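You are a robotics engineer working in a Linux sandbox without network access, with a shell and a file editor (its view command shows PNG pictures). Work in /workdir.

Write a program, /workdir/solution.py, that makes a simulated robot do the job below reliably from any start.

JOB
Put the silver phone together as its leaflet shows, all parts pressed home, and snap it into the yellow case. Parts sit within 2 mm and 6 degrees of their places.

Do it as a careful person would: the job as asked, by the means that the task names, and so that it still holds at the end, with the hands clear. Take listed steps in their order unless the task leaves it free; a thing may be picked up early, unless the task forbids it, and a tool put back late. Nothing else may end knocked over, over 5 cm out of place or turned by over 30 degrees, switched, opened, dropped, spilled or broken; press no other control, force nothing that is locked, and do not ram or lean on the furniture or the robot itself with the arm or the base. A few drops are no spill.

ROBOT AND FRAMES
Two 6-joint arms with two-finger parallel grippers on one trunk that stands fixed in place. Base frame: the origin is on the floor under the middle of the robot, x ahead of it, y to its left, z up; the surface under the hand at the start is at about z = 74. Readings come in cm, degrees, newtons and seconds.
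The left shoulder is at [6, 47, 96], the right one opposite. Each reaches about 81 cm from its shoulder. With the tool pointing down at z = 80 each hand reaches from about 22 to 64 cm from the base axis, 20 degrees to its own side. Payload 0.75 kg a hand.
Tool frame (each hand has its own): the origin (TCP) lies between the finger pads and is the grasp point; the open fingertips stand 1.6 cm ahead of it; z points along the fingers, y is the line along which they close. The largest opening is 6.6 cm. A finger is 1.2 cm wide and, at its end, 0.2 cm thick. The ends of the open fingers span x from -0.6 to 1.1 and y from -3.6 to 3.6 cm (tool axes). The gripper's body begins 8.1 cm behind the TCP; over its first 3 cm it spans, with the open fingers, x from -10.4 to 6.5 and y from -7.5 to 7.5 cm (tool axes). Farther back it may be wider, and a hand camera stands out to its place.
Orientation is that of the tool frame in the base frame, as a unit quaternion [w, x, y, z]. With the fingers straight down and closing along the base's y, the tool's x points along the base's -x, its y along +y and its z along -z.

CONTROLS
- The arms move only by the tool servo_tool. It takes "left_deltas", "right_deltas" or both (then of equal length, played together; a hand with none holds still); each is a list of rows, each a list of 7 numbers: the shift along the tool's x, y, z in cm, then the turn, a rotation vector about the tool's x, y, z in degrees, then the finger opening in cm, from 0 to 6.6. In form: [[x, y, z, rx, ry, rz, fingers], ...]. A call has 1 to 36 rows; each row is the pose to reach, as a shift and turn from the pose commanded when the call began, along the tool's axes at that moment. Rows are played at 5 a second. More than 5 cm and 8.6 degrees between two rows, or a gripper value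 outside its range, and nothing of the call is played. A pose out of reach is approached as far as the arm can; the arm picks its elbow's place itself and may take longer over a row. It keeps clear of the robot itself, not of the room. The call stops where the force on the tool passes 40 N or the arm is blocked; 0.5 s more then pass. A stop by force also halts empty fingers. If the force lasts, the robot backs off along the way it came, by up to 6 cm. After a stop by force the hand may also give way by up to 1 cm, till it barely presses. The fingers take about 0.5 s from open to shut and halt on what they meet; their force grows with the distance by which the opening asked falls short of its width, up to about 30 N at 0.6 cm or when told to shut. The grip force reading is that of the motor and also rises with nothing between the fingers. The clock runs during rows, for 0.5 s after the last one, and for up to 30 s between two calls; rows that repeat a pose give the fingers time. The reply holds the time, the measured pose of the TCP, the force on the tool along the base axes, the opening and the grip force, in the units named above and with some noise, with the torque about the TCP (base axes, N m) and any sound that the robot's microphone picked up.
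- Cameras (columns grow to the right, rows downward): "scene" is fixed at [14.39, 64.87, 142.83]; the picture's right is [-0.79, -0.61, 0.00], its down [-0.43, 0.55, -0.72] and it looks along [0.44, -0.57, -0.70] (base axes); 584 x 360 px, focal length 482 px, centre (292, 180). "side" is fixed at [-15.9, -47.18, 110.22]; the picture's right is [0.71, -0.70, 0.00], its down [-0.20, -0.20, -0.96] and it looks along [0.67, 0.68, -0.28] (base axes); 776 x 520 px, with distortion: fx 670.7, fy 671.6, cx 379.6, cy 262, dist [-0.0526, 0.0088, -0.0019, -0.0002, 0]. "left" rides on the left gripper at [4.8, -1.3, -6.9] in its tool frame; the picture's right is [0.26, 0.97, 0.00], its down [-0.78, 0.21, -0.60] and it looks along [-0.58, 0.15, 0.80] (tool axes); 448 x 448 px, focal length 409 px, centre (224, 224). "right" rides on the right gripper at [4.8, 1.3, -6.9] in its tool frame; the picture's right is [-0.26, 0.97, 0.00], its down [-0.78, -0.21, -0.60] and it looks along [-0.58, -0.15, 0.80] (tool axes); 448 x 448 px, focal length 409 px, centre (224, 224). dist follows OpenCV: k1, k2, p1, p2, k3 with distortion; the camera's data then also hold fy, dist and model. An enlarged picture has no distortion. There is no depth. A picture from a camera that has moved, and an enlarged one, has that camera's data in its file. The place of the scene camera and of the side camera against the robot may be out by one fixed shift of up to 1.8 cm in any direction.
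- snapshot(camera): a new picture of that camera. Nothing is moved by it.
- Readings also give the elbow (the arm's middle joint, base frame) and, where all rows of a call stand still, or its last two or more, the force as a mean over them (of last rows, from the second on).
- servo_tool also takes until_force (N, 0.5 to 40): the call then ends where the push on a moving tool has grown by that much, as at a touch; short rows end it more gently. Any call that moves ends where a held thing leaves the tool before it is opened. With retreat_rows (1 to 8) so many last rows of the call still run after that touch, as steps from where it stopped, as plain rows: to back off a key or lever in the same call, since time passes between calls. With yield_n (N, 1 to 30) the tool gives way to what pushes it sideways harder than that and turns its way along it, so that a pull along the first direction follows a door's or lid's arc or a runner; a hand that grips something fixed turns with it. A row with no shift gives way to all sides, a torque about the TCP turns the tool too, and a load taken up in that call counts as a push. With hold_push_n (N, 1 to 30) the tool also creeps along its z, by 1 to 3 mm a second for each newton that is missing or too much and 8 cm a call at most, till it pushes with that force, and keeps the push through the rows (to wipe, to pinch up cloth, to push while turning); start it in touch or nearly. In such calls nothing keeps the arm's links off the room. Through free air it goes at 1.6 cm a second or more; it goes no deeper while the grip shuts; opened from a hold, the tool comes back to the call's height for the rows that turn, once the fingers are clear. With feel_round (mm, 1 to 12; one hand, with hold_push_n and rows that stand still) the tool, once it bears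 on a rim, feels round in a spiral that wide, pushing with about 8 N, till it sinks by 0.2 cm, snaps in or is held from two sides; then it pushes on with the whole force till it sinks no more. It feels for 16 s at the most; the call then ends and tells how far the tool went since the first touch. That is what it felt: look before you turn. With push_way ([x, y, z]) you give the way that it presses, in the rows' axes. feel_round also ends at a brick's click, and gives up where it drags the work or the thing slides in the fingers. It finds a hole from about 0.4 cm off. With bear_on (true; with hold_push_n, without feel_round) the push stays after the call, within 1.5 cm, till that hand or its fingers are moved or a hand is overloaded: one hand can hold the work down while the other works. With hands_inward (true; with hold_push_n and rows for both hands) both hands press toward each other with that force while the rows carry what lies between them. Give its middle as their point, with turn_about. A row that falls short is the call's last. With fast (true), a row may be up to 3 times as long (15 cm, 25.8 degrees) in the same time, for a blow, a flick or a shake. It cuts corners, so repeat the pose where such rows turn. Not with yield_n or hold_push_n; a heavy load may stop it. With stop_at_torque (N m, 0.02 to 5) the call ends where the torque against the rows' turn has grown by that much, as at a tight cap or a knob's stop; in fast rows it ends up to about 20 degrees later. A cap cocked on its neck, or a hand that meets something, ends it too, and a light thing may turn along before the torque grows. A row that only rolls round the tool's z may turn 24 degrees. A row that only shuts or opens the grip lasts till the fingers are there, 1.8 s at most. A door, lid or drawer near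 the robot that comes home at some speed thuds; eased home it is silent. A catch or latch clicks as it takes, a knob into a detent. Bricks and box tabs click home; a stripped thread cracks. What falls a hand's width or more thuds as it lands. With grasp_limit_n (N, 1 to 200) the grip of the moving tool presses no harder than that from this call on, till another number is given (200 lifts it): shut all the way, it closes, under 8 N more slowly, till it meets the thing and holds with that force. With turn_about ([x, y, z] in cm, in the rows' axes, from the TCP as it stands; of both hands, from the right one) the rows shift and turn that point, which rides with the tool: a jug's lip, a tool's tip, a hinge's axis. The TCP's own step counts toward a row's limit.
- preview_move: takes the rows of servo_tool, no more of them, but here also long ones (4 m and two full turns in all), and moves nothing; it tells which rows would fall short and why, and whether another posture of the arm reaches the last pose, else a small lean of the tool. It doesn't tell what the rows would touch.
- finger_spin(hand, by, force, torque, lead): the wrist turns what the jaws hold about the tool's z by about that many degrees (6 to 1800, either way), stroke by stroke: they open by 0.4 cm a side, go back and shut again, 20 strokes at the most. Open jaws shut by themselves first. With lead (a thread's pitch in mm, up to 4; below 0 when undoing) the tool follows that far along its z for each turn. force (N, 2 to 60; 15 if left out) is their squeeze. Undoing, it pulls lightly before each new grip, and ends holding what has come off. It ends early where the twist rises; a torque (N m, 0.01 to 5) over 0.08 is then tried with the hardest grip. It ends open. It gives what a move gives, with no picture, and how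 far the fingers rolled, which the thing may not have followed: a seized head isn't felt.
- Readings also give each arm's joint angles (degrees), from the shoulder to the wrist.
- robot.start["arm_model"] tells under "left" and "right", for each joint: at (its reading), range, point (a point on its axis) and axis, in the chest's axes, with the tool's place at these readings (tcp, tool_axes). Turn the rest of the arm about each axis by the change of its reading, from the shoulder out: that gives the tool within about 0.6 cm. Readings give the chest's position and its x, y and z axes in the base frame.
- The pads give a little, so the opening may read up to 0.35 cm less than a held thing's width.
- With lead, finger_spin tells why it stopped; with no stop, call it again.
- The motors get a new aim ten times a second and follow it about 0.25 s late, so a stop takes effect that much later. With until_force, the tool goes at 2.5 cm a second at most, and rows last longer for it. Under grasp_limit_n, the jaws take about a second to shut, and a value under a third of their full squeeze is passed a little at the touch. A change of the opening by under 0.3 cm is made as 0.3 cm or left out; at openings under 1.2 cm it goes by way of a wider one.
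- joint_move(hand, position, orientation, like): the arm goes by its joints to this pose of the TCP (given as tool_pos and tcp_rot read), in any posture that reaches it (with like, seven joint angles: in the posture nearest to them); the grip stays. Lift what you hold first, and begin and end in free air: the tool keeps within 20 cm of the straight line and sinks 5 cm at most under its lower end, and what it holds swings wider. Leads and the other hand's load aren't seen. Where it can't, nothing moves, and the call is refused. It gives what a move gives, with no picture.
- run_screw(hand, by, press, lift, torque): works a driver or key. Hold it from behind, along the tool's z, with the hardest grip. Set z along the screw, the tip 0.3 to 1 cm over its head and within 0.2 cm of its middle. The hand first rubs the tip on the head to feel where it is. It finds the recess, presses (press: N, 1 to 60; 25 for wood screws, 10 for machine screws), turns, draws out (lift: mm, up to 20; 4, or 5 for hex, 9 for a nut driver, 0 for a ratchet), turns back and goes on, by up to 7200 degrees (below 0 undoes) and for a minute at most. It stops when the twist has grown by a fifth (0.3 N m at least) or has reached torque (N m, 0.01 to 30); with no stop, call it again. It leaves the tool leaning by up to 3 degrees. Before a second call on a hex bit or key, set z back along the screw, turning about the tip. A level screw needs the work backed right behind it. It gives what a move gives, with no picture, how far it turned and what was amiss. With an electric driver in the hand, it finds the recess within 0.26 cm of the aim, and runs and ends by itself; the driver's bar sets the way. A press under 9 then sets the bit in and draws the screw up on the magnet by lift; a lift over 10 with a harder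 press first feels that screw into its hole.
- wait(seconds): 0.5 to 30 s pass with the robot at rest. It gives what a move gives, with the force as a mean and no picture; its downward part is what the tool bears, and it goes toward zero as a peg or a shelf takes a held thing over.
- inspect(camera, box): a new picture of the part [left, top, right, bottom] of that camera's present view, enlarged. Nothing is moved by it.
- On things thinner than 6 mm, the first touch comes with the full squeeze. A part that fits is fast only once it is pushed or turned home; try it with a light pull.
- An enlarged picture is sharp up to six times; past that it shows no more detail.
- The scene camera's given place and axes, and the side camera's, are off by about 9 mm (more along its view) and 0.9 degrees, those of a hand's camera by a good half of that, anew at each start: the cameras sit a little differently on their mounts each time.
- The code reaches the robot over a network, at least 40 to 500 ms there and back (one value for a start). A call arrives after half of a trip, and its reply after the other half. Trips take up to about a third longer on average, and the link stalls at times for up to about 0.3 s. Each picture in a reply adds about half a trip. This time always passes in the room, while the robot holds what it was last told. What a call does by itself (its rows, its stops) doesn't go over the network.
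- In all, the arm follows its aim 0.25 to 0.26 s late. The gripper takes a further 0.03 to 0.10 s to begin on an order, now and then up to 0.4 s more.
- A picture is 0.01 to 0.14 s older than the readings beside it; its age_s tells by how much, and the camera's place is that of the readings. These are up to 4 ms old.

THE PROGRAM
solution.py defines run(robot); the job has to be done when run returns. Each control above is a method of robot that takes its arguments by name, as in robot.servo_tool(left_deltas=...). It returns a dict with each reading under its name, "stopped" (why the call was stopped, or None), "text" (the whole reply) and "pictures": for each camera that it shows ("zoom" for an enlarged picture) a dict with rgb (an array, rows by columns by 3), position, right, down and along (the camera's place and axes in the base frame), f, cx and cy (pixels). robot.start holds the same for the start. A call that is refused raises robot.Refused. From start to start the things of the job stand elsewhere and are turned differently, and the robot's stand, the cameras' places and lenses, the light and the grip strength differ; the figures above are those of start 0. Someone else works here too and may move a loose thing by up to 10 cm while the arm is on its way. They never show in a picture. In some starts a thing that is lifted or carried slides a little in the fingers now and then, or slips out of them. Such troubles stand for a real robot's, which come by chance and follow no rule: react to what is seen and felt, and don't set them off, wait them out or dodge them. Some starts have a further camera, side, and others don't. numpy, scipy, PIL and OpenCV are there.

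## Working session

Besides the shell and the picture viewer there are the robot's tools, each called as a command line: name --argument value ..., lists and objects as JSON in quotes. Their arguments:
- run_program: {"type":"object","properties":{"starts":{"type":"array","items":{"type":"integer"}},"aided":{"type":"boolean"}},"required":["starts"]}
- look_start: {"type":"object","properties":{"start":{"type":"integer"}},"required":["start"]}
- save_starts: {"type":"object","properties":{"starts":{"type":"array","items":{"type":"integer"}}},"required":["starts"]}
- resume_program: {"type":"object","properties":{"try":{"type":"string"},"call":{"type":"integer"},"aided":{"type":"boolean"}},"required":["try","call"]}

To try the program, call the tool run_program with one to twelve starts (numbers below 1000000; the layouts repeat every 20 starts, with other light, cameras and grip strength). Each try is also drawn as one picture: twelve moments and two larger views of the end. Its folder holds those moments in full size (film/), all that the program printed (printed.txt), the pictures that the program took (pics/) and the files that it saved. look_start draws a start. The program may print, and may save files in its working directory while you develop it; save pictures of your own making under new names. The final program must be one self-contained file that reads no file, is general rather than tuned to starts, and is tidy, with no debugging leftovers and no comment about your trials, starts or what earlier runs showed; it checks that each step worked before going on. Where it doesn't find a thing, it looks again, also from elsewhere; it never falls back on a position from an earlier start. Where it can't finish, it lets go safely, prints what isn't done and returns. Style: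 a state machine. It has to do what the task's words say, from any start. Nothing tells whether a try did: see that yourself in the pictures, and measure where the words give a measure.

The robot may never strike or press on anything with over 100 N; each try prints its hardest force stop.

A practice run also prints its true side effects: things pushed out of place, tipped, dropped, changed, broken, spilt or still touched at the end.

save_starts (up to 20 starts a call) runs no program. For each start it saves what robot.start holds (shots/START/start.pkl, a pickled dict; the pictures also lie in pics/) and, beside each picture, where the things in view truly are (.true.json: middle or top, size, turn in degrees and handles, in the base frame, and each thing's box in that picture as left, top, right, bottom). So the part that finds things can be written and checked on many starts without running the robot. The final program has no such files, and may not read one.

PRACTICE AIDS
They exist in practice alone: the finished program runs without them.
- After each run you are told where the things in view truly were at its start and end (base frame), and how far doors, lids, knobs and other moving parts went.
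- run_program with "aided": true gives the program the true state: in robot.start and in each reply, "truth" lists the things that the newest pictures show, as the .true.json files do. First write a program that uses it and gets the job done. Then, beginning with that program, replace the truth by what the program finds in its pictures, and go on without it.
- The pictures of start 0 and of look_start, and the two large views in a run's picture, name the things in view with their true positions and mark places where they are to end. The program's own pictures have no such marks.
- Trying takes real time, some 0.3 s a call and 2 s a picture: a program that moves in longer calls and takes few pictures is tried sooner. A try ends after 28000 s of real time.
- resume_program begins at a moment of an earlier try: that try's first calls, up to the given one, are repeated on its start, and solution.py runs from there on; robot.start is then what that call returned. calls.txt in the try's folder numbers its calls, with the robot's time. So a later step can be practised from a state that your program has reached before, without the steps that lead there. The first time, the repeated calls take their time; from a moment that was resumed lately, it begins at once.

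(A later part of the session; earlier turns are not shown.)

```bash
cd /workdir && cat src/d_things.py src/a_geom.py src/f_map.py
```

```text
# ---------------------------------------------------------------- the things of the job
# Each thing's origin is the middle of its underside. Once put together, all have their axes alike.

TABLE = 74.0
BOARD_TOP, RISER_TOP = 0.47, 1.3            # parts lie ready on foam risers, which stand on two boards
FLOOR, RIB, RIM = 0.107, 0.337, 0.626       # heights within the frame
CASE_FLOOR, CASE_WALL = 0.15, 0.86
DOWN = pose(turn=np.diag([-1.0, 1, -1]))    # a hand that points down
OPEN = 6.6
LEANS = (0, 12, -12, 22, -22, 29, -29, 35, -35)

POCKETS = {
    "camera": (-5.151, 1.252, 1.768, 2.271), "earpiece": (-5.150, -1.248, 1.467, 2.170),
    "logic": (-2.901, 0, 2.267, 5.069), "battery": (1.293, 0, 5.762, 5.068), "speaker": (5.191, 1.530, 1.667, 1.708),
    "charger": (5.189, -0.231, 1.664, 1.526), "motor": (5.190, -1.761, 1.664, 1.224),
}


@dataclass
class Grasp:
    hand: np.ndarray        # in the thing's axes
    width: float
    opening: float          # of the jaws on their way down
    lean: float
    bite: float             # how far the fingertips reach down the sides
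    cost: float


def grasps(outline, turns, bite, shifts=(0,), wall=None, drawback=0, rooms=(1.4, 0.7, 0.3)):
    """Ways to take a block with this outline between the fingertips: across its whole width, or by one wall that thick."""
    middle, size = outline.corners.mean(0), np.ptp(outline.corners, axis=0)
    for turn, shift, lean in itertools.product(turns, shifts, LEANS):
        width = size[1 if turn % 180 == 0 else 0]
        for side in (0,) if wall is None else (-1, 1):
            place = (shift, side * (width - (wall or 0)) / 2, 0.3 * abs(math.sin(math.radians(lean))) - bite)
            hand = flat(*middle, outline.z, turn) @ pose(place, rot([0, lean, 0])) @ DOWN
            cost = drawback + 0.06 * abs(lean) + 0.25 * abs(shift)
            for room in rooms:
                yield Grasp(hand, wall or width, min(OPEN, (wall or width) + room), lean, bite, cost + 0.55 / room - 0.39)


def block(corners, low, high):
    return [[*corners.min(0), low], [*corners.max(0), high]]


def walls(sx, sy, thick, height):
    x, y = sx / 2, sy / 2
    return [[[-x, -y, 0], [x, thick - y, height]], [[-x, y - thick, 0], [x, y, height]],
            [[-x, -y, 0], [thick - x, y, height]], [[x - thick, -y, 0], [x, y, height]]]


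def ribs(sx, sy):
    """The frame's inside, but for its pockets."""
    xs = sorted({-sx / 2, sx / 2, *[round(x + side * w / 2, 1) for x, _, w, _ in POCKETS.values() for side in (-1, 1)]})
        cuts = [y + side * h / 2 for x, y, w, h in POCKETS.values() if abs(a + b - 2 * x) < w for side in (-1, 1)]
        ys = sorted([-sy / 2, sy / 2, *cuts])
        yield from ([[a, c, 0], [b, d, RIB]] for c, d in zip(ys[::2], ys[1::2]))


class Thing:
    """How a thing looks (outlines, blocks), what room it takes (solids), how it is held and where it belongs."""

    def __init__(self, key, name, size, outlines, spacing, blocks=(), solids=None, turns=360):
        self.key, self.name, self.size, self.turns = key, name, np.array(size), turns
        self.outlines, self.blocks, self.spacing = outlines, list(blocks), spacing
        self.shape = Shape(outlines, spacing, blocks)
        self.solids = solids or [block(box(0, 0, *size[:2]), 0, size[2])]
        self.grasps, self.squeeze, self.snaps = [], 10, True
        self.slack = np.array((0.2, 2) if self.wide else (0.12, 3))     # cm and degrees by which a push may find it off its seat
        self.base, self.seat, self.drop = None, None, 0.0
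        self.T, self.lost, self.level, self.half_seen = None, True, False, False

    def belongs(self, base, place, drop):
        """Its seat in another thing, and the least height over that seat from which it is let go."""
        self.base, self.seat, self.drop = base, pose(place), drop

    @property
    def wide(self):
        return self.size.max() > 10

    def corners(self, grow=0.0):
        x, y, h = self.size[0] / 2 + grow, self.size[1] / 2 + grow, self.size[2]
        return np.array([(a, b, c) for c in (0, h) for a, b in [(x, y), (-x, y), (-x, -y), (x, -y)]])

    def footprint(self, grow=0.0, T=None):
        return carry(self.T if T is None else T, self.corners(grow)[:4])[:, :2].astype(np.float32)

    def outlines_beside(self, part):
        """Those that still show with this part in its seat."""
        return [o for o in self.outlines if part.key not in (o.tag, "screen")]

    def take_in(self, part):
        """From now on the part is a piece of this thing."""
        x, y, z = part.seat[:3, 3]
        added = part.outlines if part.size.max() > 5.5 else part.outlines[1:]
        self.outlines = self.outlines_beside(part) + [
            replace(o, corners=o.corners + (x, y), z=o.z + z, foot=o.foot and o.foot + z) for o in added]
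        self.shape = Shape(self.outlines, self.spacing, self.blocks)
        self.solids = self.solids + list(np.array(part.solids) + (x, y, z))
        self.size[2] = max(self.size[2], z + part.size[2])
        self.grasps = [grasp for grasp in self.grasps if grasp.width > 1]       # now too heavy to be held by one wall


def make_board():
    return Thing("board", "parts board", (17, 17, BOARD_TOP), [Outline(box(0, 0, 17, 17, 0.4), BOARD_TOP, "light")], 0.4, turns=90)


def make_riser(size):
    """The foam under a part of this size."""
    sx, sy, height = size[0] - 0.5, size[1] - 0.5, RISER_TOP - BOARD_TOP
    return Thing("riser", "riser", (sx, sy, height), [Outline(box(0, 0, sx, sy), height, "pink")], 0.2, turns=180)


def make_case():
    outlines = [Outline(box(0, 0, 13.293, 6.375, 1.12), 0.823, "yellow", 0.243),
                Outline(box(-5.157, 1.247, 1.71, 1.71), 0.17, "blue", 0.128, True, "frame")]
    solids = walls(13.3, 6.38, 0.21, CASE_WALL) + [block(box(0, 0, 13.3, 6.38), 0, CASE_FLOOR)]
    case = Thing("case", "yellow case", (13.3, 6.38, CASE_WALL), outlines, 0.2, walls(13.1, 6.2, 0.12, 0.8), solids)
    case.grasps = [*grasps(outlines[0], (0, 180), 0.42, (0, -2, 2, -4, 4), 0.2), *grasps(outlines[0], (90, 270), 0.42, wall=0.2)]
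    case.squeeze = 20
    return case


def make_frame(case):
    outlines = [Outline(box(*place), RIB, "light", FLOOR, True, key) for key, place in POCKETS.items()]
    outlines += [Outline(box(-2.901, 0, 1.206, 3.008), FLOOR, "warm", tag="logic"),
                 Outline(disc(-5.150, 1.252, 0.606), FLOOR, "dark", tag="camera"),
                 Outline(box(0, 0, 12.46, 5.56, 0.75), RIM, "dark"),
                 Outline(box(0, 0, 12.78, 5.885, 0.9), RIM, "warm", weight=0.5)]
    rim = walls(12.78, 5.885, 0.16, RIM)
    solids = [*rim, *ribs(12.78, 5.885), block(outlines[-1].corners, 0, FLOOR)]
    frame = Thing("frame", "phone", (12.78, 5.885, RIM), outlines, 0.15, rim, solids)
    frame.grasps = [*grasps(outlines[-1], (0, 180), 0.43, (0, -1.2, 1.2, -2.4, 2.4)), *grasps(outlines[-1], (0, 180), 0.25, (0.6,), 0.16, 6),
                    *grasps(outlines[-1], (90, 270), 0.3, (-1.4, 1.4), 0.16, 12)]
    frame.squeeze = 22
    frame.belongs(case, (0, 0, CASE_FLOOR), CASE_WALL - CASE_FLOOR + 0.13)
    return frame


def make_parts(frame):
    """The parts, in the leaflet's order."""
    def part(key, name, size, outlines, spacing=0.07, raised=(), turns=360, bite=0.29, shifts=(0, -0.3, 0.3)):
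        blocks = [block(outlines[k].corners, outlines[0].z, outlines[k].z) for k in raised]
        thing = Thing(key, name, size, outlines, spacing, blocks, turns=turns)
        thing.grasps = list(grasps(outlines[0], (0, 180) if size[0] > OPEN else (0, 90, 180, 270), bite, shifts))
        if key in POCKETS:
            thing.belongs(frame, (*POCKETS[key][:2], FLOOR), RIB - FLOOR + 0.05)
        return thing

    logic = part("logic", "logic board", (2.2, 5.0, 0.29), [
        Outline(box(0, 0, 2.202, 5.004, 0.1), 0.087, "green", 0.05), Outline(box(0, 1.555, 1.815, 1.512), 0.284, "light"),
        Outline(box(-0.403, -0.095, 0.903, 1.295), 0.29, "dark", 0.087, tag="shield", weight=0.3),
        Outline(box(0.601, -0.097, 0.418, 1.315), 0.287, "warm", tag="shield"),
        Outline(box(0.101, -1.951, 1.324, 0.817), 0.278, "red")], 0.1, (1, 2, 3, 4))
    shield = part("shield", "shield lid", (1.9, 1.67, 0.11), [
        Outline(box(0, 0, 1.893, 1.668, 0.15), 0.106, "any", 0.05), Outline(box(-0.468, 0, 0.296, 0.9), 0.21, "yellow", 0.106),
        Outline(box(0.348, 0, 0.875, 0.89), 0.375, "any")], raised=(1, 2))
    earpiece = part("earpiece", "earpiece", (1.4, 2.1, 0.37), [
        Outline(box(0, 0, 1.404, 2.105, 0.1), 0.341, "dark", 0.05, weight=0.3), Outline(box(0, 0, 0.614, 1.414), 0.376, "light"),
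        Outline(box(0, 0, 0.305, 1.106), 0.376, "dark")], turns=180)
    camera = part("camera", "camera module", (1.7, 2.2, 0.42), [
        Outline(box(0, 0, 1.694, 2.192, 0.1), 0.401, "any", 0.05), Outline(box(0.381, 0, 0.865, 0.905), 0.43, "warm"),
        Outline(box(0.6, 0, 0.302, 0.996), 0.431, "dark")])
    charger = part("charger", "charging board", (1.6, 1.46, 0.39), [
        Outline(box(0, 0, 1.605, 1.459, 0.1), 0.096, "blue", 0.05), Outline(box(-0.451, 0, 0.31, 0.92), 0.222, "yellow", 0.096),
        Outline(box(0.351, 0, 0.86, 0.893), 0.396, "warm")], raised=(1, 2))
    for board in (logic, charger):
        board.solids = [block(o.corners, 0, o.z) for o in board.outlines]
    logic.grasps += grasps(logic.outlines[1], (90, 270), 0.18, drawback=3)
    charger.grasps += grasps(charger.outlines[2], (0, 180), 0.28, drawback=2, rooms=(0.3,))
    motor = part("motor", "vibration motor", (1.6, 1.165, 0.37), [
        Outline(box(0, 0, 1.603, 1.166, 0.1), 0.355, "warm", 0.05), Outline(box(0, 0, 1.018, 0.617), 0.376, "blue")], turns=180)
    speaker = part("speaker", "loudspeaker", (1.6, 1.64, 0.4), [
        Outline(box(0, 0, 1.601, 1.643, 0.1), 0.378, "dark", 0.05, weight=0.3), Outline(disc(0, 0, 0.614), 0.411, "light"),
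        Outline(disc(0, 0, 0.319)[::2], 0.411, "dark")], turns=180)
    battery = part("battery", "battery", (5.69, 4.99, 0.41), [
        Outline(box(0, 0, 5.69, 4.99, 0.12), 0.413, "red", 0.056), Outline(box(2.353, 0, 0.812, 4.804), 0.413, "green"),
        Outline(box(2.405, -1.207, 0.379, 1.087), 0.413, "dark")], 0.15, bite=0.32, shifts=(0, -0.8, 0.8, -1.6, 1.6))
    screen = part("screen", "screen", (12.64, 5.744, 0.305), [
        Outline(box(0, 0, 12.64, 5.744, 0.8), 0.305, "any", 0.144),
        Outline(np.array([(-5.829, -1.158), (-5.829, -2.594), (-4.331, -2.594)]), 0.305, "yellow"),
        Outline(box(-6.003, 0, 0.213, 1.34, 0.08), 0.305, "light")], 0.15, shifts=(0, -1.2, 1.2, -2.4, 2.4))
    shield.belongs(frame, (-2.9, -0.1, 0.39), 0.1)
    screen.belongs(frame, (0, 0, 0.54), 0.3)
    battery.squeeze = screen.squeeze = 16
    shield.slack[0] = 0.1
    for tight in (earpiece, motor, speaker):
        tight.snaps, tight.slack = False, np.array((0.055, 2.5))
    return [logic, shield, earpiece, camera, charger, motor, speaker, battery, screen]
import copy
import itertools
import math
from dataclasses import dataclass, replace

import cv2
import numpy as np
from scipy.optimize import least_squares
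from scipy.spatial.transform import Rotation


# ---------------------------------------------------------------- rigid motions (cm, degrees)

def pose(position=(0, 0, 0), turn=None):
    T = np.eye(4)
    T[:3, 3] = position
    if turn is not None:
        T[:3, :3] = turn
    return T


def inv(T):
    return pose(-T[:3, :3].T @ T[:3, 3], T[:3, :3].T)


def rot(vector):
    return cv2.Rodrigues(np.radians(np.asarray(vector, float)))[0]


def rotvec(R):
    return Rotation.from_matrix(R[:3, :3]).as_rotvec(degrees=True)


def flat(x, y, z, yaw):
    return pose((x, y, z), rot([0, 0, yaw]))


def yaw_of(T):
    return math.degrees(math.atan2(T[1, 0] - T[0, 1], T[0, 0] + T[1, 1]))


def tilt_of(T):
    return math.degrees(math.acos(np.clip(T[2, 2], -1, 1)))


def wrap(angle):
    return (angle + 180) % 360 - 180


def carry(T, points):
    return np.asarray(points, float) @ T[:3, :3].T + T[:3, 3]


def nudge(T, step):
    """T shifted and turned along its own axes."""
    return T @ pose(step[:3], rot(step[3:]))


def between(A, B):
    """The shift and turn, along A's axes, that lead from A to B."""
    D = inv(A) @ B
    return np.r_[D[:3, 3], rotvec(D)]


def raised(T, height):
    return pose((0, 0, height)) @ T


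def norm(v):
    return float(np.linalg.norm(v))


# ---------------------------------------------------------------- where things lie, and how the arms err

ARM_DOUBT = np.array([1.5, 1, 1, 3, 3, 3, 0.1, 0.1, 0.1, 0.5, 0.5, 0.7, 0.5, 0.5, 0.2])
PLAY = np.array([0.07, 0.07, 0.07, 0.15, 0.15, 0.15])       # what a calibrated hand may still be out by
SIZE_DOUBT = 0.0006     # by how much a thing may look too large, in radians


class Map:
    """A Kalman filter over the errors of both arms and the poses of the things."""

    def __init__(self, arms, things):
        self.arms, self.things = arms, things
        self.slot = {arm: np.arange(15) + 15 * k for k, arm in enumerate(arms)}
        self.slot.update({thing: np.arange(6) + 15 * len(arms) + 6 * k for k, thing in enumerate(things)})
        self.doubt = np.diag(np.r_[np.tile(ARM_DOUBT, len(arms)), np.ones(6 * len(things))] ** 2)

    def place(self, thing, T, spread):
        i = self.slot[thing]
        self.doubt[i], self.doubt[:, i] = 0, 0
        self.doubt[i, i] = np.square(spread)
        thing.T = T

    def loosen(self, item, spread):
        i = self.slot[item]
        self.doubt[i, i] += np.square(spread)

    def predict(self, arm, q, thing):
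        """The thing in the camera's axes, its change with the filter's state, and the covariance of the hand's play."""
        hand = arm.hand_at(q)
        T = inv(hand @ arm.mount) @ thing.T
        H = np.zeros((6, len(self.doubt)))
        H[:, self.slot[thing]] = np.eye(6)
        H[:, self.slot[arm]] = np.transpose([between(T, inv(arm.hand_at(q, arm.errors + step) @ arm.mount) @ thing.T)
                                             for step in 0.01 * np.eye(15)]) / 0.01
        G = H[:, self.slot[arm][6:12]]
        return T, H, G @ np.diag(PLAY ** 2) @ G.T

    def spread(self, arm, q, thing):
        T, H, play = self.predict(arm, q, thing)
        return np.sqrt(np.diag(H @ self.doubt @ H.T + play))

    def learn(self, arm, q, thing, found):
        """Takes in a fit of the thing in a picture from these joint angles."""
        info, pull = found.info / 6, found.pull / 6
        total = np.zeros(len(self.doubt))
        for _ in range(3):
            T, H, play = self.predict(arm, q, thing)
            ray = np.r_[inv(T)[:3, 3], 0, 0, 0]
            play += np.outer(ray, ray) * (SIZE_DOUBT * norm(ray) / thing.size.max()) ** 2
            gain = self.doubt @ H.T @ np.linalg.inv(np.eye(6) + info @ (H @ self.doubt @ H.T + play))
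            step = gain @ (info @ (between(T, found.T) + H @ total) + pull) - total
            total += step
            for item in self.arms:
                item.errors = item.errors + step[self.slot[item]]
            for item in self.things:
                if item.T is not None:
                    item.T = nudge(item.T, step[self.slot[item]])
        self.doubt -= gain @ info @ H @ self.doubt
        self.doubt = (self.doubt + self.doubt.T) / 2
```

```bash
cd /workdir && cat src/e_arm.py; cat tr.py; cat patch.py
```

```text
# ---------------------------------------------------------------- an arm

JOINTS = [0, 1, 3, 4, 5, 6]     # waist, shoulder, elbow, forearm roll, wrist pitch and roll among the readings
STIFFNESS = np.array([430, 430, 520, 700, 700, 700])    # N cm for each degree that a joint is short of its aim
SAG = np.array([[0, -0.07, -0.22, 0, -0.03, 0], [0, -0.0284, 0, 0, 0, 0]])          # degrees by which a joint's aim must lead it
FRICTION = np.array([[0.15, 0.42, 0.42, 0.18, 0.29, 0.23], [0, 0.0153, 0, 0, 0, 0]])    # and more to move it; fixed and for each cm of reach
NIMBLE = np.array([0.17, 0.15, 0.15, 0.35, 0.35, 1.5])      # how freely each joint is used for the last millimetres
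URGE = np.array([1.0, 0.95, 0.8, 0.9, 0.8, 0.6])            # the share of its friction by which it is then led
SLIGHT = np.array([0.04, 0.07, 0.07, 0.08, 0.11, 0.12])     # and the step under which that share is less
TRUNK_EDGE = (17.8, 82)                 # x and z of the trunk's front edge, which can stand over the table
TRUNK_FRONT, TRUNK_TOP = 17.3, 92       # the robot keeps these points of its gripper (tool axes) out of its trunk
GRIPPER = np.array([(x, y * side, z) for side in (1, -1) for x, y, z in
                    [(6.4, 3, -8.9), (2.5, 8, -8.9), (-2.5, 8, -8.9), (-6.2, 3, -8.9), (-10.4, 2, -15)]])


def off_trunk(tool):
    points = carry(tool, GRIPPER)
    return np.maximum(points[:, 0] - TRUNK_FRONT, points[:, 2] - TRUNK_TOP).min()


class Trouble(Exception):
    """A step can't go on as planned."""


class Arm:
    """One arm. 'hand' is where the fingertips truly are: the readings, mended by what the camera has shown."""

    def __init__(self, robot, side):
        self.robot, self.side = robot, side
        start, model = robot.start, robot.start["arm_model"][side]
        chest = pose(start["chest position"], np.array(start["chest axes"]).T)
        axes = np.array(model["axis"])[JOINTS] @ chest[:3, :3].T
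        self.axes = axes / np.linalg.norm(axes, axis=1, keepdims=True)
        self.pivots = carry(chest, np.array(model["point"])[JOINTS])
        self.shoulder = self.pivots[1]
        self.home, self.limits = np.array(model["at"])[JOINTS], np.array(model["range"])[JOINTS]
        self.home_tool = self.tool_of(start)
        self.errors = np.zeros(15)      # of the joints' zeros, of the fingertips' place on the wrist and of the shoulder's place
        self.q = self.home
        self.read(start)
        self.aim, self.aim_known, self.grip, self.parked = self.tool, False, OPEN, False
        self.berth = flat(26, math.copysign(34, self.shoulder[1]), 100, 0) @ DOWN       # where it waits
        self.snapped = False        # whether a snap was heard while this arm moved
        self.load, self.held = None, None       # the thing between the fingers, and its pose in the hand's axes
        picture = Picture(start["pictures"][side])
        self.given_mount = inv(self.tool) @ picture.given
        self.lens = picture
        self.mount = inv(find_mount(picture, self.opening, inv(TIP) @ self.given_mount).T)

    # Readings and geometry.

    def tool_of(self, reply):
        w, x, y, z = reply[self.side + "_tcp_rot"]
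        return pose(reply[self.side + "_tool_pos"], Rotation.from_quat([x, y, z, w]).as_matrix())

    def read(self, reply):
        self.tool, self.clock = self.tool_of(reply), reply["clock"]
        self.q = self.solve(self.tool, np.array(reply[self.side + "_joint angles"])[JOINTS])
        self.opening = reply[self.side + "_grip_width"]
        self.force = np.array(reply[self.side + "_wrist_force"])

    def chain(self, q):
        """The tool's pose at these joint angles, and its change with each of them."""
        T, axes, pivots = np.eye(4), [], []
        for axis, pivot, angle in zip(self.axes, self.pivots, q - self.home):
            axes.append(T[:3, :3] @ axis)
            pivots.append(carry(T, pivot))
            R = rot(axis * angle)
            T = T @ pose(pivot - R @ pivot, R)
        T = T @ self.home_tool
        return T, np.c_[np.radians(np.cross(axes, T[:3, 3] - pivots)), axes].T

    def solve(self, tool, q):
        for _ in range(25):
            T, J = self.chain(q)
            miss = np.r_[tool[:3, 3] - T[:3, 3], rotvec(tool @ inv(T))]
            if norm(miss) < 1e-4:
                break
            step = np.linalg.solve(J.T @ J + 1e-6 * np.eye(6), J.T @ miss)
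            q = q + step * min(1, 20 / np.abs(step).max())
        return q

    def hand_at(self, q, errors=None):
        errors = self.errors if errors is None else errors
        return pose(errors[12:]) @ nudge(self.chain(q + errors[:6])[0] @ TIP, errors[6:12])

    @property
    def hand(self):
        return self.hand_at(self.q)

    def levers(self, point):
        """How far this point, riding on the hand, moves for a degree of each joint."""
        tool, J = self.chain(self.q + self.errors[:6])
        return J[:3] + np.radians(np.cross(J[3:].T, point - self.errors[12:] - tool[:3, 3])).T

    def stretch(self, hand):
        """How far the wrist is from the shoulder with the fingertips there."""
        return norm(carry(hand, (0, 0, -21.6)) - self.shoulder)

    def bearing(self, point):
        return math.degrees(math.atan2(point[1] - self.shoulder[1], point[0] - self.shoulder[0]))

    def angles_for(self, hand, spare=0.0):
        """The joint readings that put the fingertips there with so many degrees to spare, or None."""
        if self.stretch(hand) > 62:
            return None
        tool = pose(-self.errors[12:]) @ hand @ inv(nudge(TIP, self.errors[6:12]))
        q = np.array([self.home[0], 25, 85, 0, 70, self.home[5]])
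        q[0] += wrap(self.bearing(carry(hand, (0, 0, -21.6))) - self.bearing(self.chain(q)[0][:3, 3])) * self.axes[0, 2]
        T, J = self.chain(q)
        q[5] += yaw_of(tool @ inv(T)) * np.sign(J[5, 5])
        q = self.solve(tool, q)
        if norm(between(self.chain(q)[0], tool)) > 0.01:
            return None
        q = wrap(q - self.errors[:6])
        room = np.minimum(q - self.limits[:, 0], self.limits[:, 1] - q).min()
        free = room > 2 + spare / 4 and q[2] > 18 + spare and q[4] > 8 + spare / 2
        return q if free and off_trunk(self.chain(q)[0]) > 0.4 + spare / 15 else None

    # Moves.

    def play(self, aims, grip=None, **options):
        """Sends the tool through these commanded poses."""
        self.grip = self.grip if grip is None else float(np.clip(grip, 0, OPEN))
        path = [self.aim]
        for aim in aims:
            last, step = path[-1], between(path[-1], aim)
            count = max(1, math.ceil(norm(step[:3]) / 4.7), math.ceil(norm(step[3:]) / 8.2))
            path += [nudge(last, step * k / count) for k in range(1, count + 1)]
        for first in range(1, len(path), 20):
            part = path[first:first + 20]
            rows = [[*map(float, between(self.aim, T)), self.grip] for T in part]
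            reply = self.robot.servo_tool(**{self.side + "_deltas": rows}, **options)
            self.read(reply)
            self.aim = part[-1]
            self.snapped |= any(line.startswith("heard") and "snap" in line for line in reply["text"].splitlines())
            if reply["stopped"] or "as far as the arm can" in reply["text"]:
                self.aim, self.aim_known = self.tool, False
                raise Trouble(reply["stopped"] or "the " + self.side + " arm fell short")

    def command(self, q, way=0):
        """The pose to command for these joint angles, with each joint led by that share of its friction."""
        reach = (1, norm((carry(self.chain(q)[0], (0, 0, -20)) - self.shoulder)[:2]))
        return self.chain(q + reach @ SAG + way * (reach @ FRICTION))[0]

    def reset_aim(self):
        """Goes a little higher by the joints, through free air. The commanded pose is known afterwards."""
        q = self.angles_for(raised(self.hand, 2))
        self.aim = self.command(self.q if q is None else q)
        x, y, z, w = Rotation.from_matrix(self.aim[:3, :3]).as_quat().tolist()
        self.read(self.robot.joint_move(hand=self.side, position=self.aim[:3, 3].tolist(), orientation=[w, x, y, z],
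                                        like=self.robot.start[self.side + "_joint angles"]))
        self.aim_known = True

    def glide(self, hand, grip=None, stride=4.0):
        """Takes the fingertips there along a straight line, and leaves the joints at rest."""
        goal = self.angles_for(hand)
        if goal is None:
            raise Trouble("the " + self.side + " arm can't reach that far")
        start, (A, B) = self.q, (self.tool, self.chain(goal)[0])
        count = max(1, math.ceil(norm(B[:3, 3] - A[:3, 3]) / stride), math.ceil(np.abs(goal - start).max() / 7))
        path = [start]
        for t in np.arange(1, count + 1) / count:
            q = start + t * (goal - start)
            tool = pose(A[:3, 3] + t * (B[:3, 3] - A[:3, 3]), self.chain(q)[0][:3, :3])
            while t < 1 and off_trunk(tool) < 0.6:
                tool[0, 3] += 0.2
            straight = self.solve(tool, q)
            path.append(straight if np.abs(straight - q).max() < 30 and straight[2] > 15 else q)
        ways = np.clip(np.diff(path, axis=0) / 0.1, -1, 1)
        aims = [self.command(q, way) for q, way in zip(path[1:], ways)]
        self.play(aims + [self.command(goal, 0.9 * ways[-1])] * (1 if stride < 2 else 2) + [self.command(goal)], grip)

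    def ease(self, hand, across, upward, point=(0, 0, 0), turn=1.0, tries=20):
        """Eases a point of the hand to its place in this pose, to within so many cm and degrees.

        Gives how far it dipped below that place on the way, or infinity if it didn't get there."""
        trim, lows = np.zeros(6), []
        for _ in range(tries):
            here = carry(self.hand, point)
            miss, twist = carry(hand, point) - here, rotvec(hand @ inv(self.hand))
            lows.append(miss[2])
            if norm(miss[:2]) < across and abs(miss[2]) < upward and abs(twist[2]) < turn:
                return max(lows)
            if len(lows) > 4 and max(lows[-4:]) < -0.13 and lows[-1] < lows[-4] + 0.1:      # it stands on something
                break
            scale = np.array([0.05, 0.05, 0.05, 0.5, 0.5, 0.3])
            effects = np.r_[self.levers(here), self.chain(self.q)[1][3:]] / scale[:, None]
            step = np.linalg.lstsq(np.r_[effects, np.diag(1 / NIMBLE)], np.r_[np.r_[miss, twist] / scale, np.zeros(6)], rcond=None)[0]
            goal, lead = self.q + step, URGE * np.clip(step / SLIGHT, -1, 1)
            # The arm ignores very small changes of its command, so the shoulder's aim is first moved within its friction.
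            wake = np.r_[lead[0], lead[1] - math.copysign(0.35, lead[1]), lead[2:]]
            self.play([self.command(goal + trim, way) for way in (wake, lead, lead, 0)])
            trim = np.clip(trim + 0.6 * (goal - self.q), -1.5, 1.5)
        return math.inf

    def jaws(self, grip, **options):
        self.play([self.aim] * 2, grip, **options)

    def bear_down(self, course):
        """Presses straight down, with the fingertips at each of these poses and with each force in turn, and eases off again.

        Gives the height of the fingertips at the hardest push."""
        aims = []
        for hand, force in course:
            q = self.angles_for(hand)
            lead = np.degrees(self.levers(hand[:3, 3]).T @ (0, 0, -force)) / STIFFNESS
            aims.append(self.command(q + lead, np.clip((q + lead - self.q) / 0.4, -1, 1)))
        self.play(aims + aims[-1:] * 2)
        low = self.hand[2, 3]
        self.play([self.command(q + share * lead) for share in (0.6, 0.3, 0)])
        return low

    # Pictures.

    def look(self, points=None):
        """A picture of the hand's camera, enlarged round these points (base frame) if any are given."""
        if points is None:
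            picture = Picture(self.robot.snapshot(camera=self.side)["pictures"][self.side])
        else:
            size = len(self.lens.rgb)
            pixels = self.lens.project(carry(inv(self.hand @ self.mount), points)).clip(0, size)
            half = int(np.clip(np.ptp(pixels, axis=0).max() / 2 + 12, size / 12 + 1, size / 2))
            u, v = np.clip((pixels.min(0) + pixels.max(0)) / 2, half, size - half).astype(int).tolist()
            reply = self.robot.inspect(camera=self.side, box=[u - half, v - half, u + half, v + half])
            picture = Picture(reply["pictures"]["zoom"])
        return self.adopt(picture)

    def adopt(self, picture):
        picture.arm, picture.q = self, self.solve(picture.given @ inv(self.given_mount), self.q)
        cover_fingers(picture, self.mount, self.opening)
        camera = self.hand_at(picture.q) @ self.mount
        x, z = camera[0, 3] - TRUNK_EDGE[0], camera[2, 3] - TRUNK_EDGE[1]
        if x < 5 and z > 1:
            picture.cover_beyond((z, 0, -x) @ camera[:3, :3])
        return picture

    def viewpoint(self, point, distance, swing=0.0):
        """A pose of the hand from which its camera looks at this point, as nearly from above as the arm allows."""
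        for lean in (14, 7, 0, -10, -20, -30):
            hand = flat(0, 0, 0, self.bearing(point) + swing) @ pose(turn=rot([0, lean, 0])) @ DOWN
            hand[:3, 3] = point - carry(hand @ self.mount, (0, 0, distance))
            if self.angles_for(hand, 10) is not None:
                return hand
        return None
from dev import *
import dev,os,traceback
CFG=json.load(open('/workdir/cfg.json')) if os.path.exists('/workdir/cfg.json') else {}
LOG=[]; IMS=[]; LAB=[]
def log(*a):
    s=' '.join(str(x) for x in a); open('log.txt','a').write(s+'\n')
class Counted:
    def __init__(s,robot,n=0):
        s.robot,s.n,s.start,s.Refused=robot,n,robot.start,robot.Refused; s.truth={t['name']:t for t in robot.start.get('truth',[])}; s.clock=robot.start['clock']; s.pics=0; s.when={}
    def __getattr__(s,k):
        f=getattr(s.robot,k)
        def g(**kw):
            s.n+=1
            try: r=f(**kw)
            except s.Refused as e: log('  [%d] refused'%s.n,e); raise
            s.clock=r.get('clock',s.clock); s.pics+=k in('snapshot','inspect'); s.last=r
            for t in r.get('truth',[]): s.truth[t['name']]=t; s.when[t['name']]=s.n
            if r.get('stopped'): log('  [%d] stopped:'%s.n,r['stopped'])
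            for l in r.get('text','').split('\n'):
                if l.startswith('heard'): log('  [%d]'%s.n,l)
            return r
        return g
NAMES={'frame':'silver phone frame','case':'yellow phone case','logic':'green logic board','shield':'steel shield lid','earpiece':'earpiece speaker','camera':'camera module','charger':'blue charging board','motor':'vibration motor','speaker':'square loudspeaker','battery':'slim red battery','screen':'black touch screen'}
J=[None]
def true(thing):
    r=J[0].robot; t=r.truth.get(NAMES.get(thing.key)) or next((v for k,v in r.truth.items() if thing.key in k),None)
    return t
def tstr(thing):
    t=true(thing)
    return '' if not t else f"true {t['centre'][:2]} z{t['foot_top_z']} yaw {t['yaw']} tilt {t.get('tilt')}"
def pstr(T): return f"({T[0,3]:.2f},{T[1,3]:.2f},{T[2,3]:.2f}) yaw {yaw_of(T):.1f} tilt {tilt_of(T):.1f}"
def show(im,label): IMS.append(im); LAB.append(f'{J[0].robot.n} {label}')
_note=Bench.note
def note(self,picture,thing,found,*a,**k):
    old=thing.T; T=_note(self,picture,thing,found,*a,**k)
    log(f'  [{J[0].robot.n}] see {thing.key} s{found.score:.2f} v{found.seen:.2f}',pstr(T),'' if old is None else f'moved {between(old,T)}',tstr(thing))
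    if len(found.found)==len(thing.shape.top): show(draw(picture,thing.shape,found.T,found.found,False,400),thing.key)
    else: show(draw(picture,thing.shape,found.T,None,False,400),thing.key)
    return T
Bench.note=note
_match=Bench.match
def match(self,picture,thing,*a,**k):
    try: return _match(self,picture,thing,*a,**k)
    except Lost:
        p,sh,f=max(RF[-3:],key=lambda r:r[2].merit); log('  measure failed',thing.key,round(f.score,2),round(f.seen,2),tstr(thing))
        show(draw(p,sh,f.T,f.found,False,400),'LOST '+thing.key); raise
Bench.match=match
def vec(T): return between(np.eye(4),T)
_fuse=dev.fuse
def fuse(a,b):
    T=_fuse(a,b); log('  FUSED',vec(a.T),vec(b.T),'=>',vec(T),tstr(J[0].steps[0])); return T
dev.fuse=fuse
_follow=Bench.follow
def follow(self,arm,thing,T,*a,**k):
    RF.clear(); R=_follow(self,arm,thing,T,*a,**k); p,sh,f=RF[0]; show(draw(p,sh,f.T,f.found,False,400),'follow '+thing.key)
    log(f'  [{arm.robot.n}] follow {thing.key} s{f.score:.2f} v{f.seen:.2f}',between(T,R)); return R
Bench.follow=follow
_refine=dev.refine; RF=[]
def refine(picture,shape,*a,**k):
    f=_refine(picture,shape,*a,**k); RF.append((picture,shape,f)); del RF[:-12]; return f
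dev.refine=refine
_lal=Job.look_at_load
def look_at_load(self,*a,**k):
    old=self.arm.held; RF.clear()
    try: return _lal(self,*a,**k)
    finally:
        if RF:
            p,sh,f=max(RF,key=lambda r:r[2].merit); show(draw(p,sh,f.T,f.found,False,400),'held')
            log(f'  [{self.robot.n}] held s{f.score:.2f} v{f.seen:.2f} moved',between(old,self.arm.held),'opening',self.arm.opening,pstr(self.arm.hand@self.arm.held),tstr(self.arm.load))
Job.look_at_load=look_at_load
_ease=Arm.ease; MISSED=set()
def ease(self,hand,across,upward,point=(0,0,0),*a,**k):
    job=J[0]; key=self.load and self.load.key
    if key in str(CFG.get('miss','')).split(',') and sys._getframe(1).f_code.co_name=='lower' and job.plan.site is None and key not in MISSED:
        rng=np.random.default_rng(int(abs(job.robot.start['left_tool_pos'][0])*1000)+len(key)*7+ord(key[0])+CFG.get('seed',0)); ang=rng.choice(8)*np.pi/4; d=rng.uniform(.12,.2)*np.array([np.cos(ang),np.sin(ang),0])
        hand=pose(job.seat[:3,:3]@d)@hand; MISSED.add(key); log('  MISS on purpose',key,d)
    n=self.robot.n; m=lambda:np.r_[carry(hand,point)-carry(self.hand,point),between(self.hand,hand)[5]]; m0=m()
    r=_ease(self,hand,across,upward,point,*a,**k); log(f'  [{self.robot.n}] ease {self.robot.n-n} calls',m0,'->',m(),r); return r
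Arm.ease=ease
_bear=Arm.bear_down
def bear_down(self,course):
    r=_bear(self,course); hand,force=course[-1]; log(f'  [{self.robot.n}] bear {force}',self.hand[:3,3]-hand[:3,3],'low %.2f'%(r-hand[2,3]),REC[-2]['force']); return r
Arm.bear_down=bear_down
_play=Arm.play; REC=[]
def play(self,aims,grip=None,**o):
    q0,t0,A=self.q,self.clock,self.solve(self.aim,self.q); aims=list(aims); Q=[]
    for T in aims: Q.append(self.solve(T,Q[-1] if Q else A))
    try: return _play(self,aims,grip,**o)
    finally:
        l=self.robot.last
        REC.append(dict(n=self.robot.n,side=self.side,t0=t0,t=self.clock,q0=q0,q=self.q,aim0=A,aims=np.array(Q),raw=np.array(l[self.side+'_joint angles'])[JOINTS],force=self.force,torque=np.array(l[self.side+'_torque']),load=self.load and self.load.key,who=sys._getframe(1).f_code.co_name,J=self.chain(self.q)[1],tool=self.tool))
Arm.play=play
_peer=Bench.peer; VIEWS=[]
def peer(self,*a,**k):
    p=_peer(self,*a,**k)
    if p is not None and CFG.get('views'): VIEWS.append(p)
    return p
Bench.peer=peer
def attach(job,r):
    job.robot=r
    for a in job.bench.arms: a.robot=r
def flush(name):
    if IMS:
        sheet(IMS,name+'.jpg',min(4,len(IMS)),400,LAB); IMS.clear(); LAB.clear()
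class Stop(Exception): pass
def traced(name):
    f=getattr(Job,name)
    def g(self):
        r=self.robot; attach(self,None)
        pickle.dump((self,name,r.truth),open(f'ck_{r.n}.pkl','wb')) if r.n!=getattr(r,'saved',-1) else None
        r.saved=r.n; attach(self,r)
        key=self.steps[0].key if self.steps else '-'
        if CFG.get('until')==f'{name} {key}' or CFG.get('until')==key or r.clock>CFG.get('clock',1e9) or self.setbacks>=CFG.get('setbacks',99): raise Stop
        log(f'[{r.n}] t={r.clock:.0f} {name.upper()} {key}'); t=time.process_time(); n=r.n
        try: return f(self)
        except (Trouble,r.Refused) as e: log('  TROUBLE',e); print(f'[{r.n}] {name} {key}:',end=' '); raise
        finally:
            flush(f's{n:04d}_{name}_{key}')
            if name=='check' and self.lie is not None: log('  LIE',key,vec(self.lie),'true tilt',(true(self.steps[0]) or {}).get('tilt'))
            if name=='choose' and self.plan:
                p=self.plan; log(f'  plan {p.thing.key} {p.arm.side} turn {yaw_of(p.grasp.hand@DOWN):.0f} at {p.grasp.hand[:3,3]} lean {p.grasp.lean} room {p.grasp.opening-p.grasp.width:.1f} bite {p.grasp.bite:.2f} cost {p.cost:.2f}','seat' if p.site is None else 'site '+pstr(p.site),f'cpu {time.process_time()-t:.1f}')
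    g.__name__=name; g.plain=f; setattr(Job,name,g)
for _n in CFG.get('states','survey choose size_up grasp lower check set_right press next_step back_off put_back give_up finish').split():
    if hasattr(Job,_n): traced(_n)
def go(robot):
    if CFG.get('run'):
        if CFG.get('calls'): CFG['run'],CFG['call']=[(a,int(b)) for a,b in (x.split(':') for x in CFG['calls'].split(',')) if os.path.basename(os.getcwd()).split('_')[1]==a.split('_')[1]][0]
        job,name,truth=pickle.load(open(f"/workdir/runs/{CFG['run']}/ck_{CFG['call']}.pkl",'rb')); r=Counted(robot,CFG['call']); r.truth={**truth,**r.truth}; attach(job,r)

        if os.path.exists('/workdir/patch.py'): exec(open('/workdir/patch.py').read(),{**globals(),'job':job})
        state=getattr(job,CFG.get("state") or name)
    else: r=Counted(robot); job=Job(r); state=None
    J[0]=job
    try: job.run(state)
    except Stop: print('stopped by cfg')
    except Exception: traceback.print_exc(); flush('crash')
    pickle.dump(REC,open('rec.pkl','wb'))
    if VIEWS:
        attach(job,None)
        for p in VIEWS: p.blurs={}; p.rgb=p.rgb.astype(np.uint8)
        pickle.dump((job,VIEWS),open('views.pkl','wb'))
    print('calls',r.n,'pics',r.pics,'clock',round(r.clock))
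import pickle as _p
def _chart():
    _,V=_p.load(open(f"/workdir/runs/{CFG['run']}/views.pkl",'rb')); b=job.bench; b.chart=Chart()
    for x in V: x.rgb=x.rgb.astype(np.float32)
    for x in V[:8]: b.chart.note(x,b.boards)
    for x in V[8:]+V[:8]: b.chart.note(x,b.lying())
_chart()
def experiment():
    del job.experiment; b,p=job.bench,job.planner; t=b.parts[1]
    c=make_case(); f=make_frame(c); n=make_parts(f)[1]; t.grasps,t.solids=n.grasps,n.solids
    job.plan=p.shift(t,lambda s:p.awkward(b.arms,s)+0.05*abs(s[1,3]-20)); job.arm=arm=job.plan.arm
    job.grasp(); job.lower()
    for force,short,lean in ((3,.12,0),(3,.25,0),(0,.12,0),(3,.12,22),(3,.2,0),(3,.08,0),(3,.3,22)):
        g=min([g for g in t.grasps if g.lean in(lean,-lean) and g.opening-g.width>1 and p.reaches(arm,t.T@g.hand)],key=lambda g:g.cost+p.strain(arm,t.T@g.hand))
        rel=raised(g.hand,-carry(g.hand,[(.5,0,0),(-.5,0,0)])[:,2].min())
        b.hover(arm,t.T@rel,3,OPEN); T=b.measure(arm,t,2)
        arm.glide(raised(T@rel,.8),g.width+.4,1.2); T=b.measure(arm,t,.6,height=.12); hand=T@rel
        arm.ease(raised(hand,.3),.06,.1); arm.ease(hand,.1,.04); O=[]
        try:
            if force: arm.bear_down([(hand,force*s) for s in (.5,1)])
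            d=between(hand,arm.hand)
            arm.jaws(g.width-short,grasp_limit_n=200); arm.jaws(g.width-short); O+=[arm.opening]; im=arm.look(carry(T,t.corners(.8))); show(im.rgb.astype(np.uint8),f'{force} {short}')
            for z in (.3,.7,2):
                arm.glide(raised(hand,z),stride=.3); O+=[(round(arm.hand[2,3]-hand[2,3],2),arm.opening)]
            arm.jaws(arm.grip);arm.jaws(arm.grip)
            im=arm.look(carry(raised(T,2),t.corners(.8))); show(im.rgb.astype(np.uint8),'up')
            print('force',force,'short',short,'lean',g.lean,'width %.2f'%g.width,d[:3],O,arm.opening,tstr(t))
            arm.glide(raised(hand,.2),stride=.5)
        except Trouble as e: print('force',force,'short',short,'lean',g.lean,d[:3],O,'opening',arm.opening,str(e)[:70])
        arm.jaws(g.width+.6); b.rise(arm)
    flush('x')
job.experiment=experiment
```

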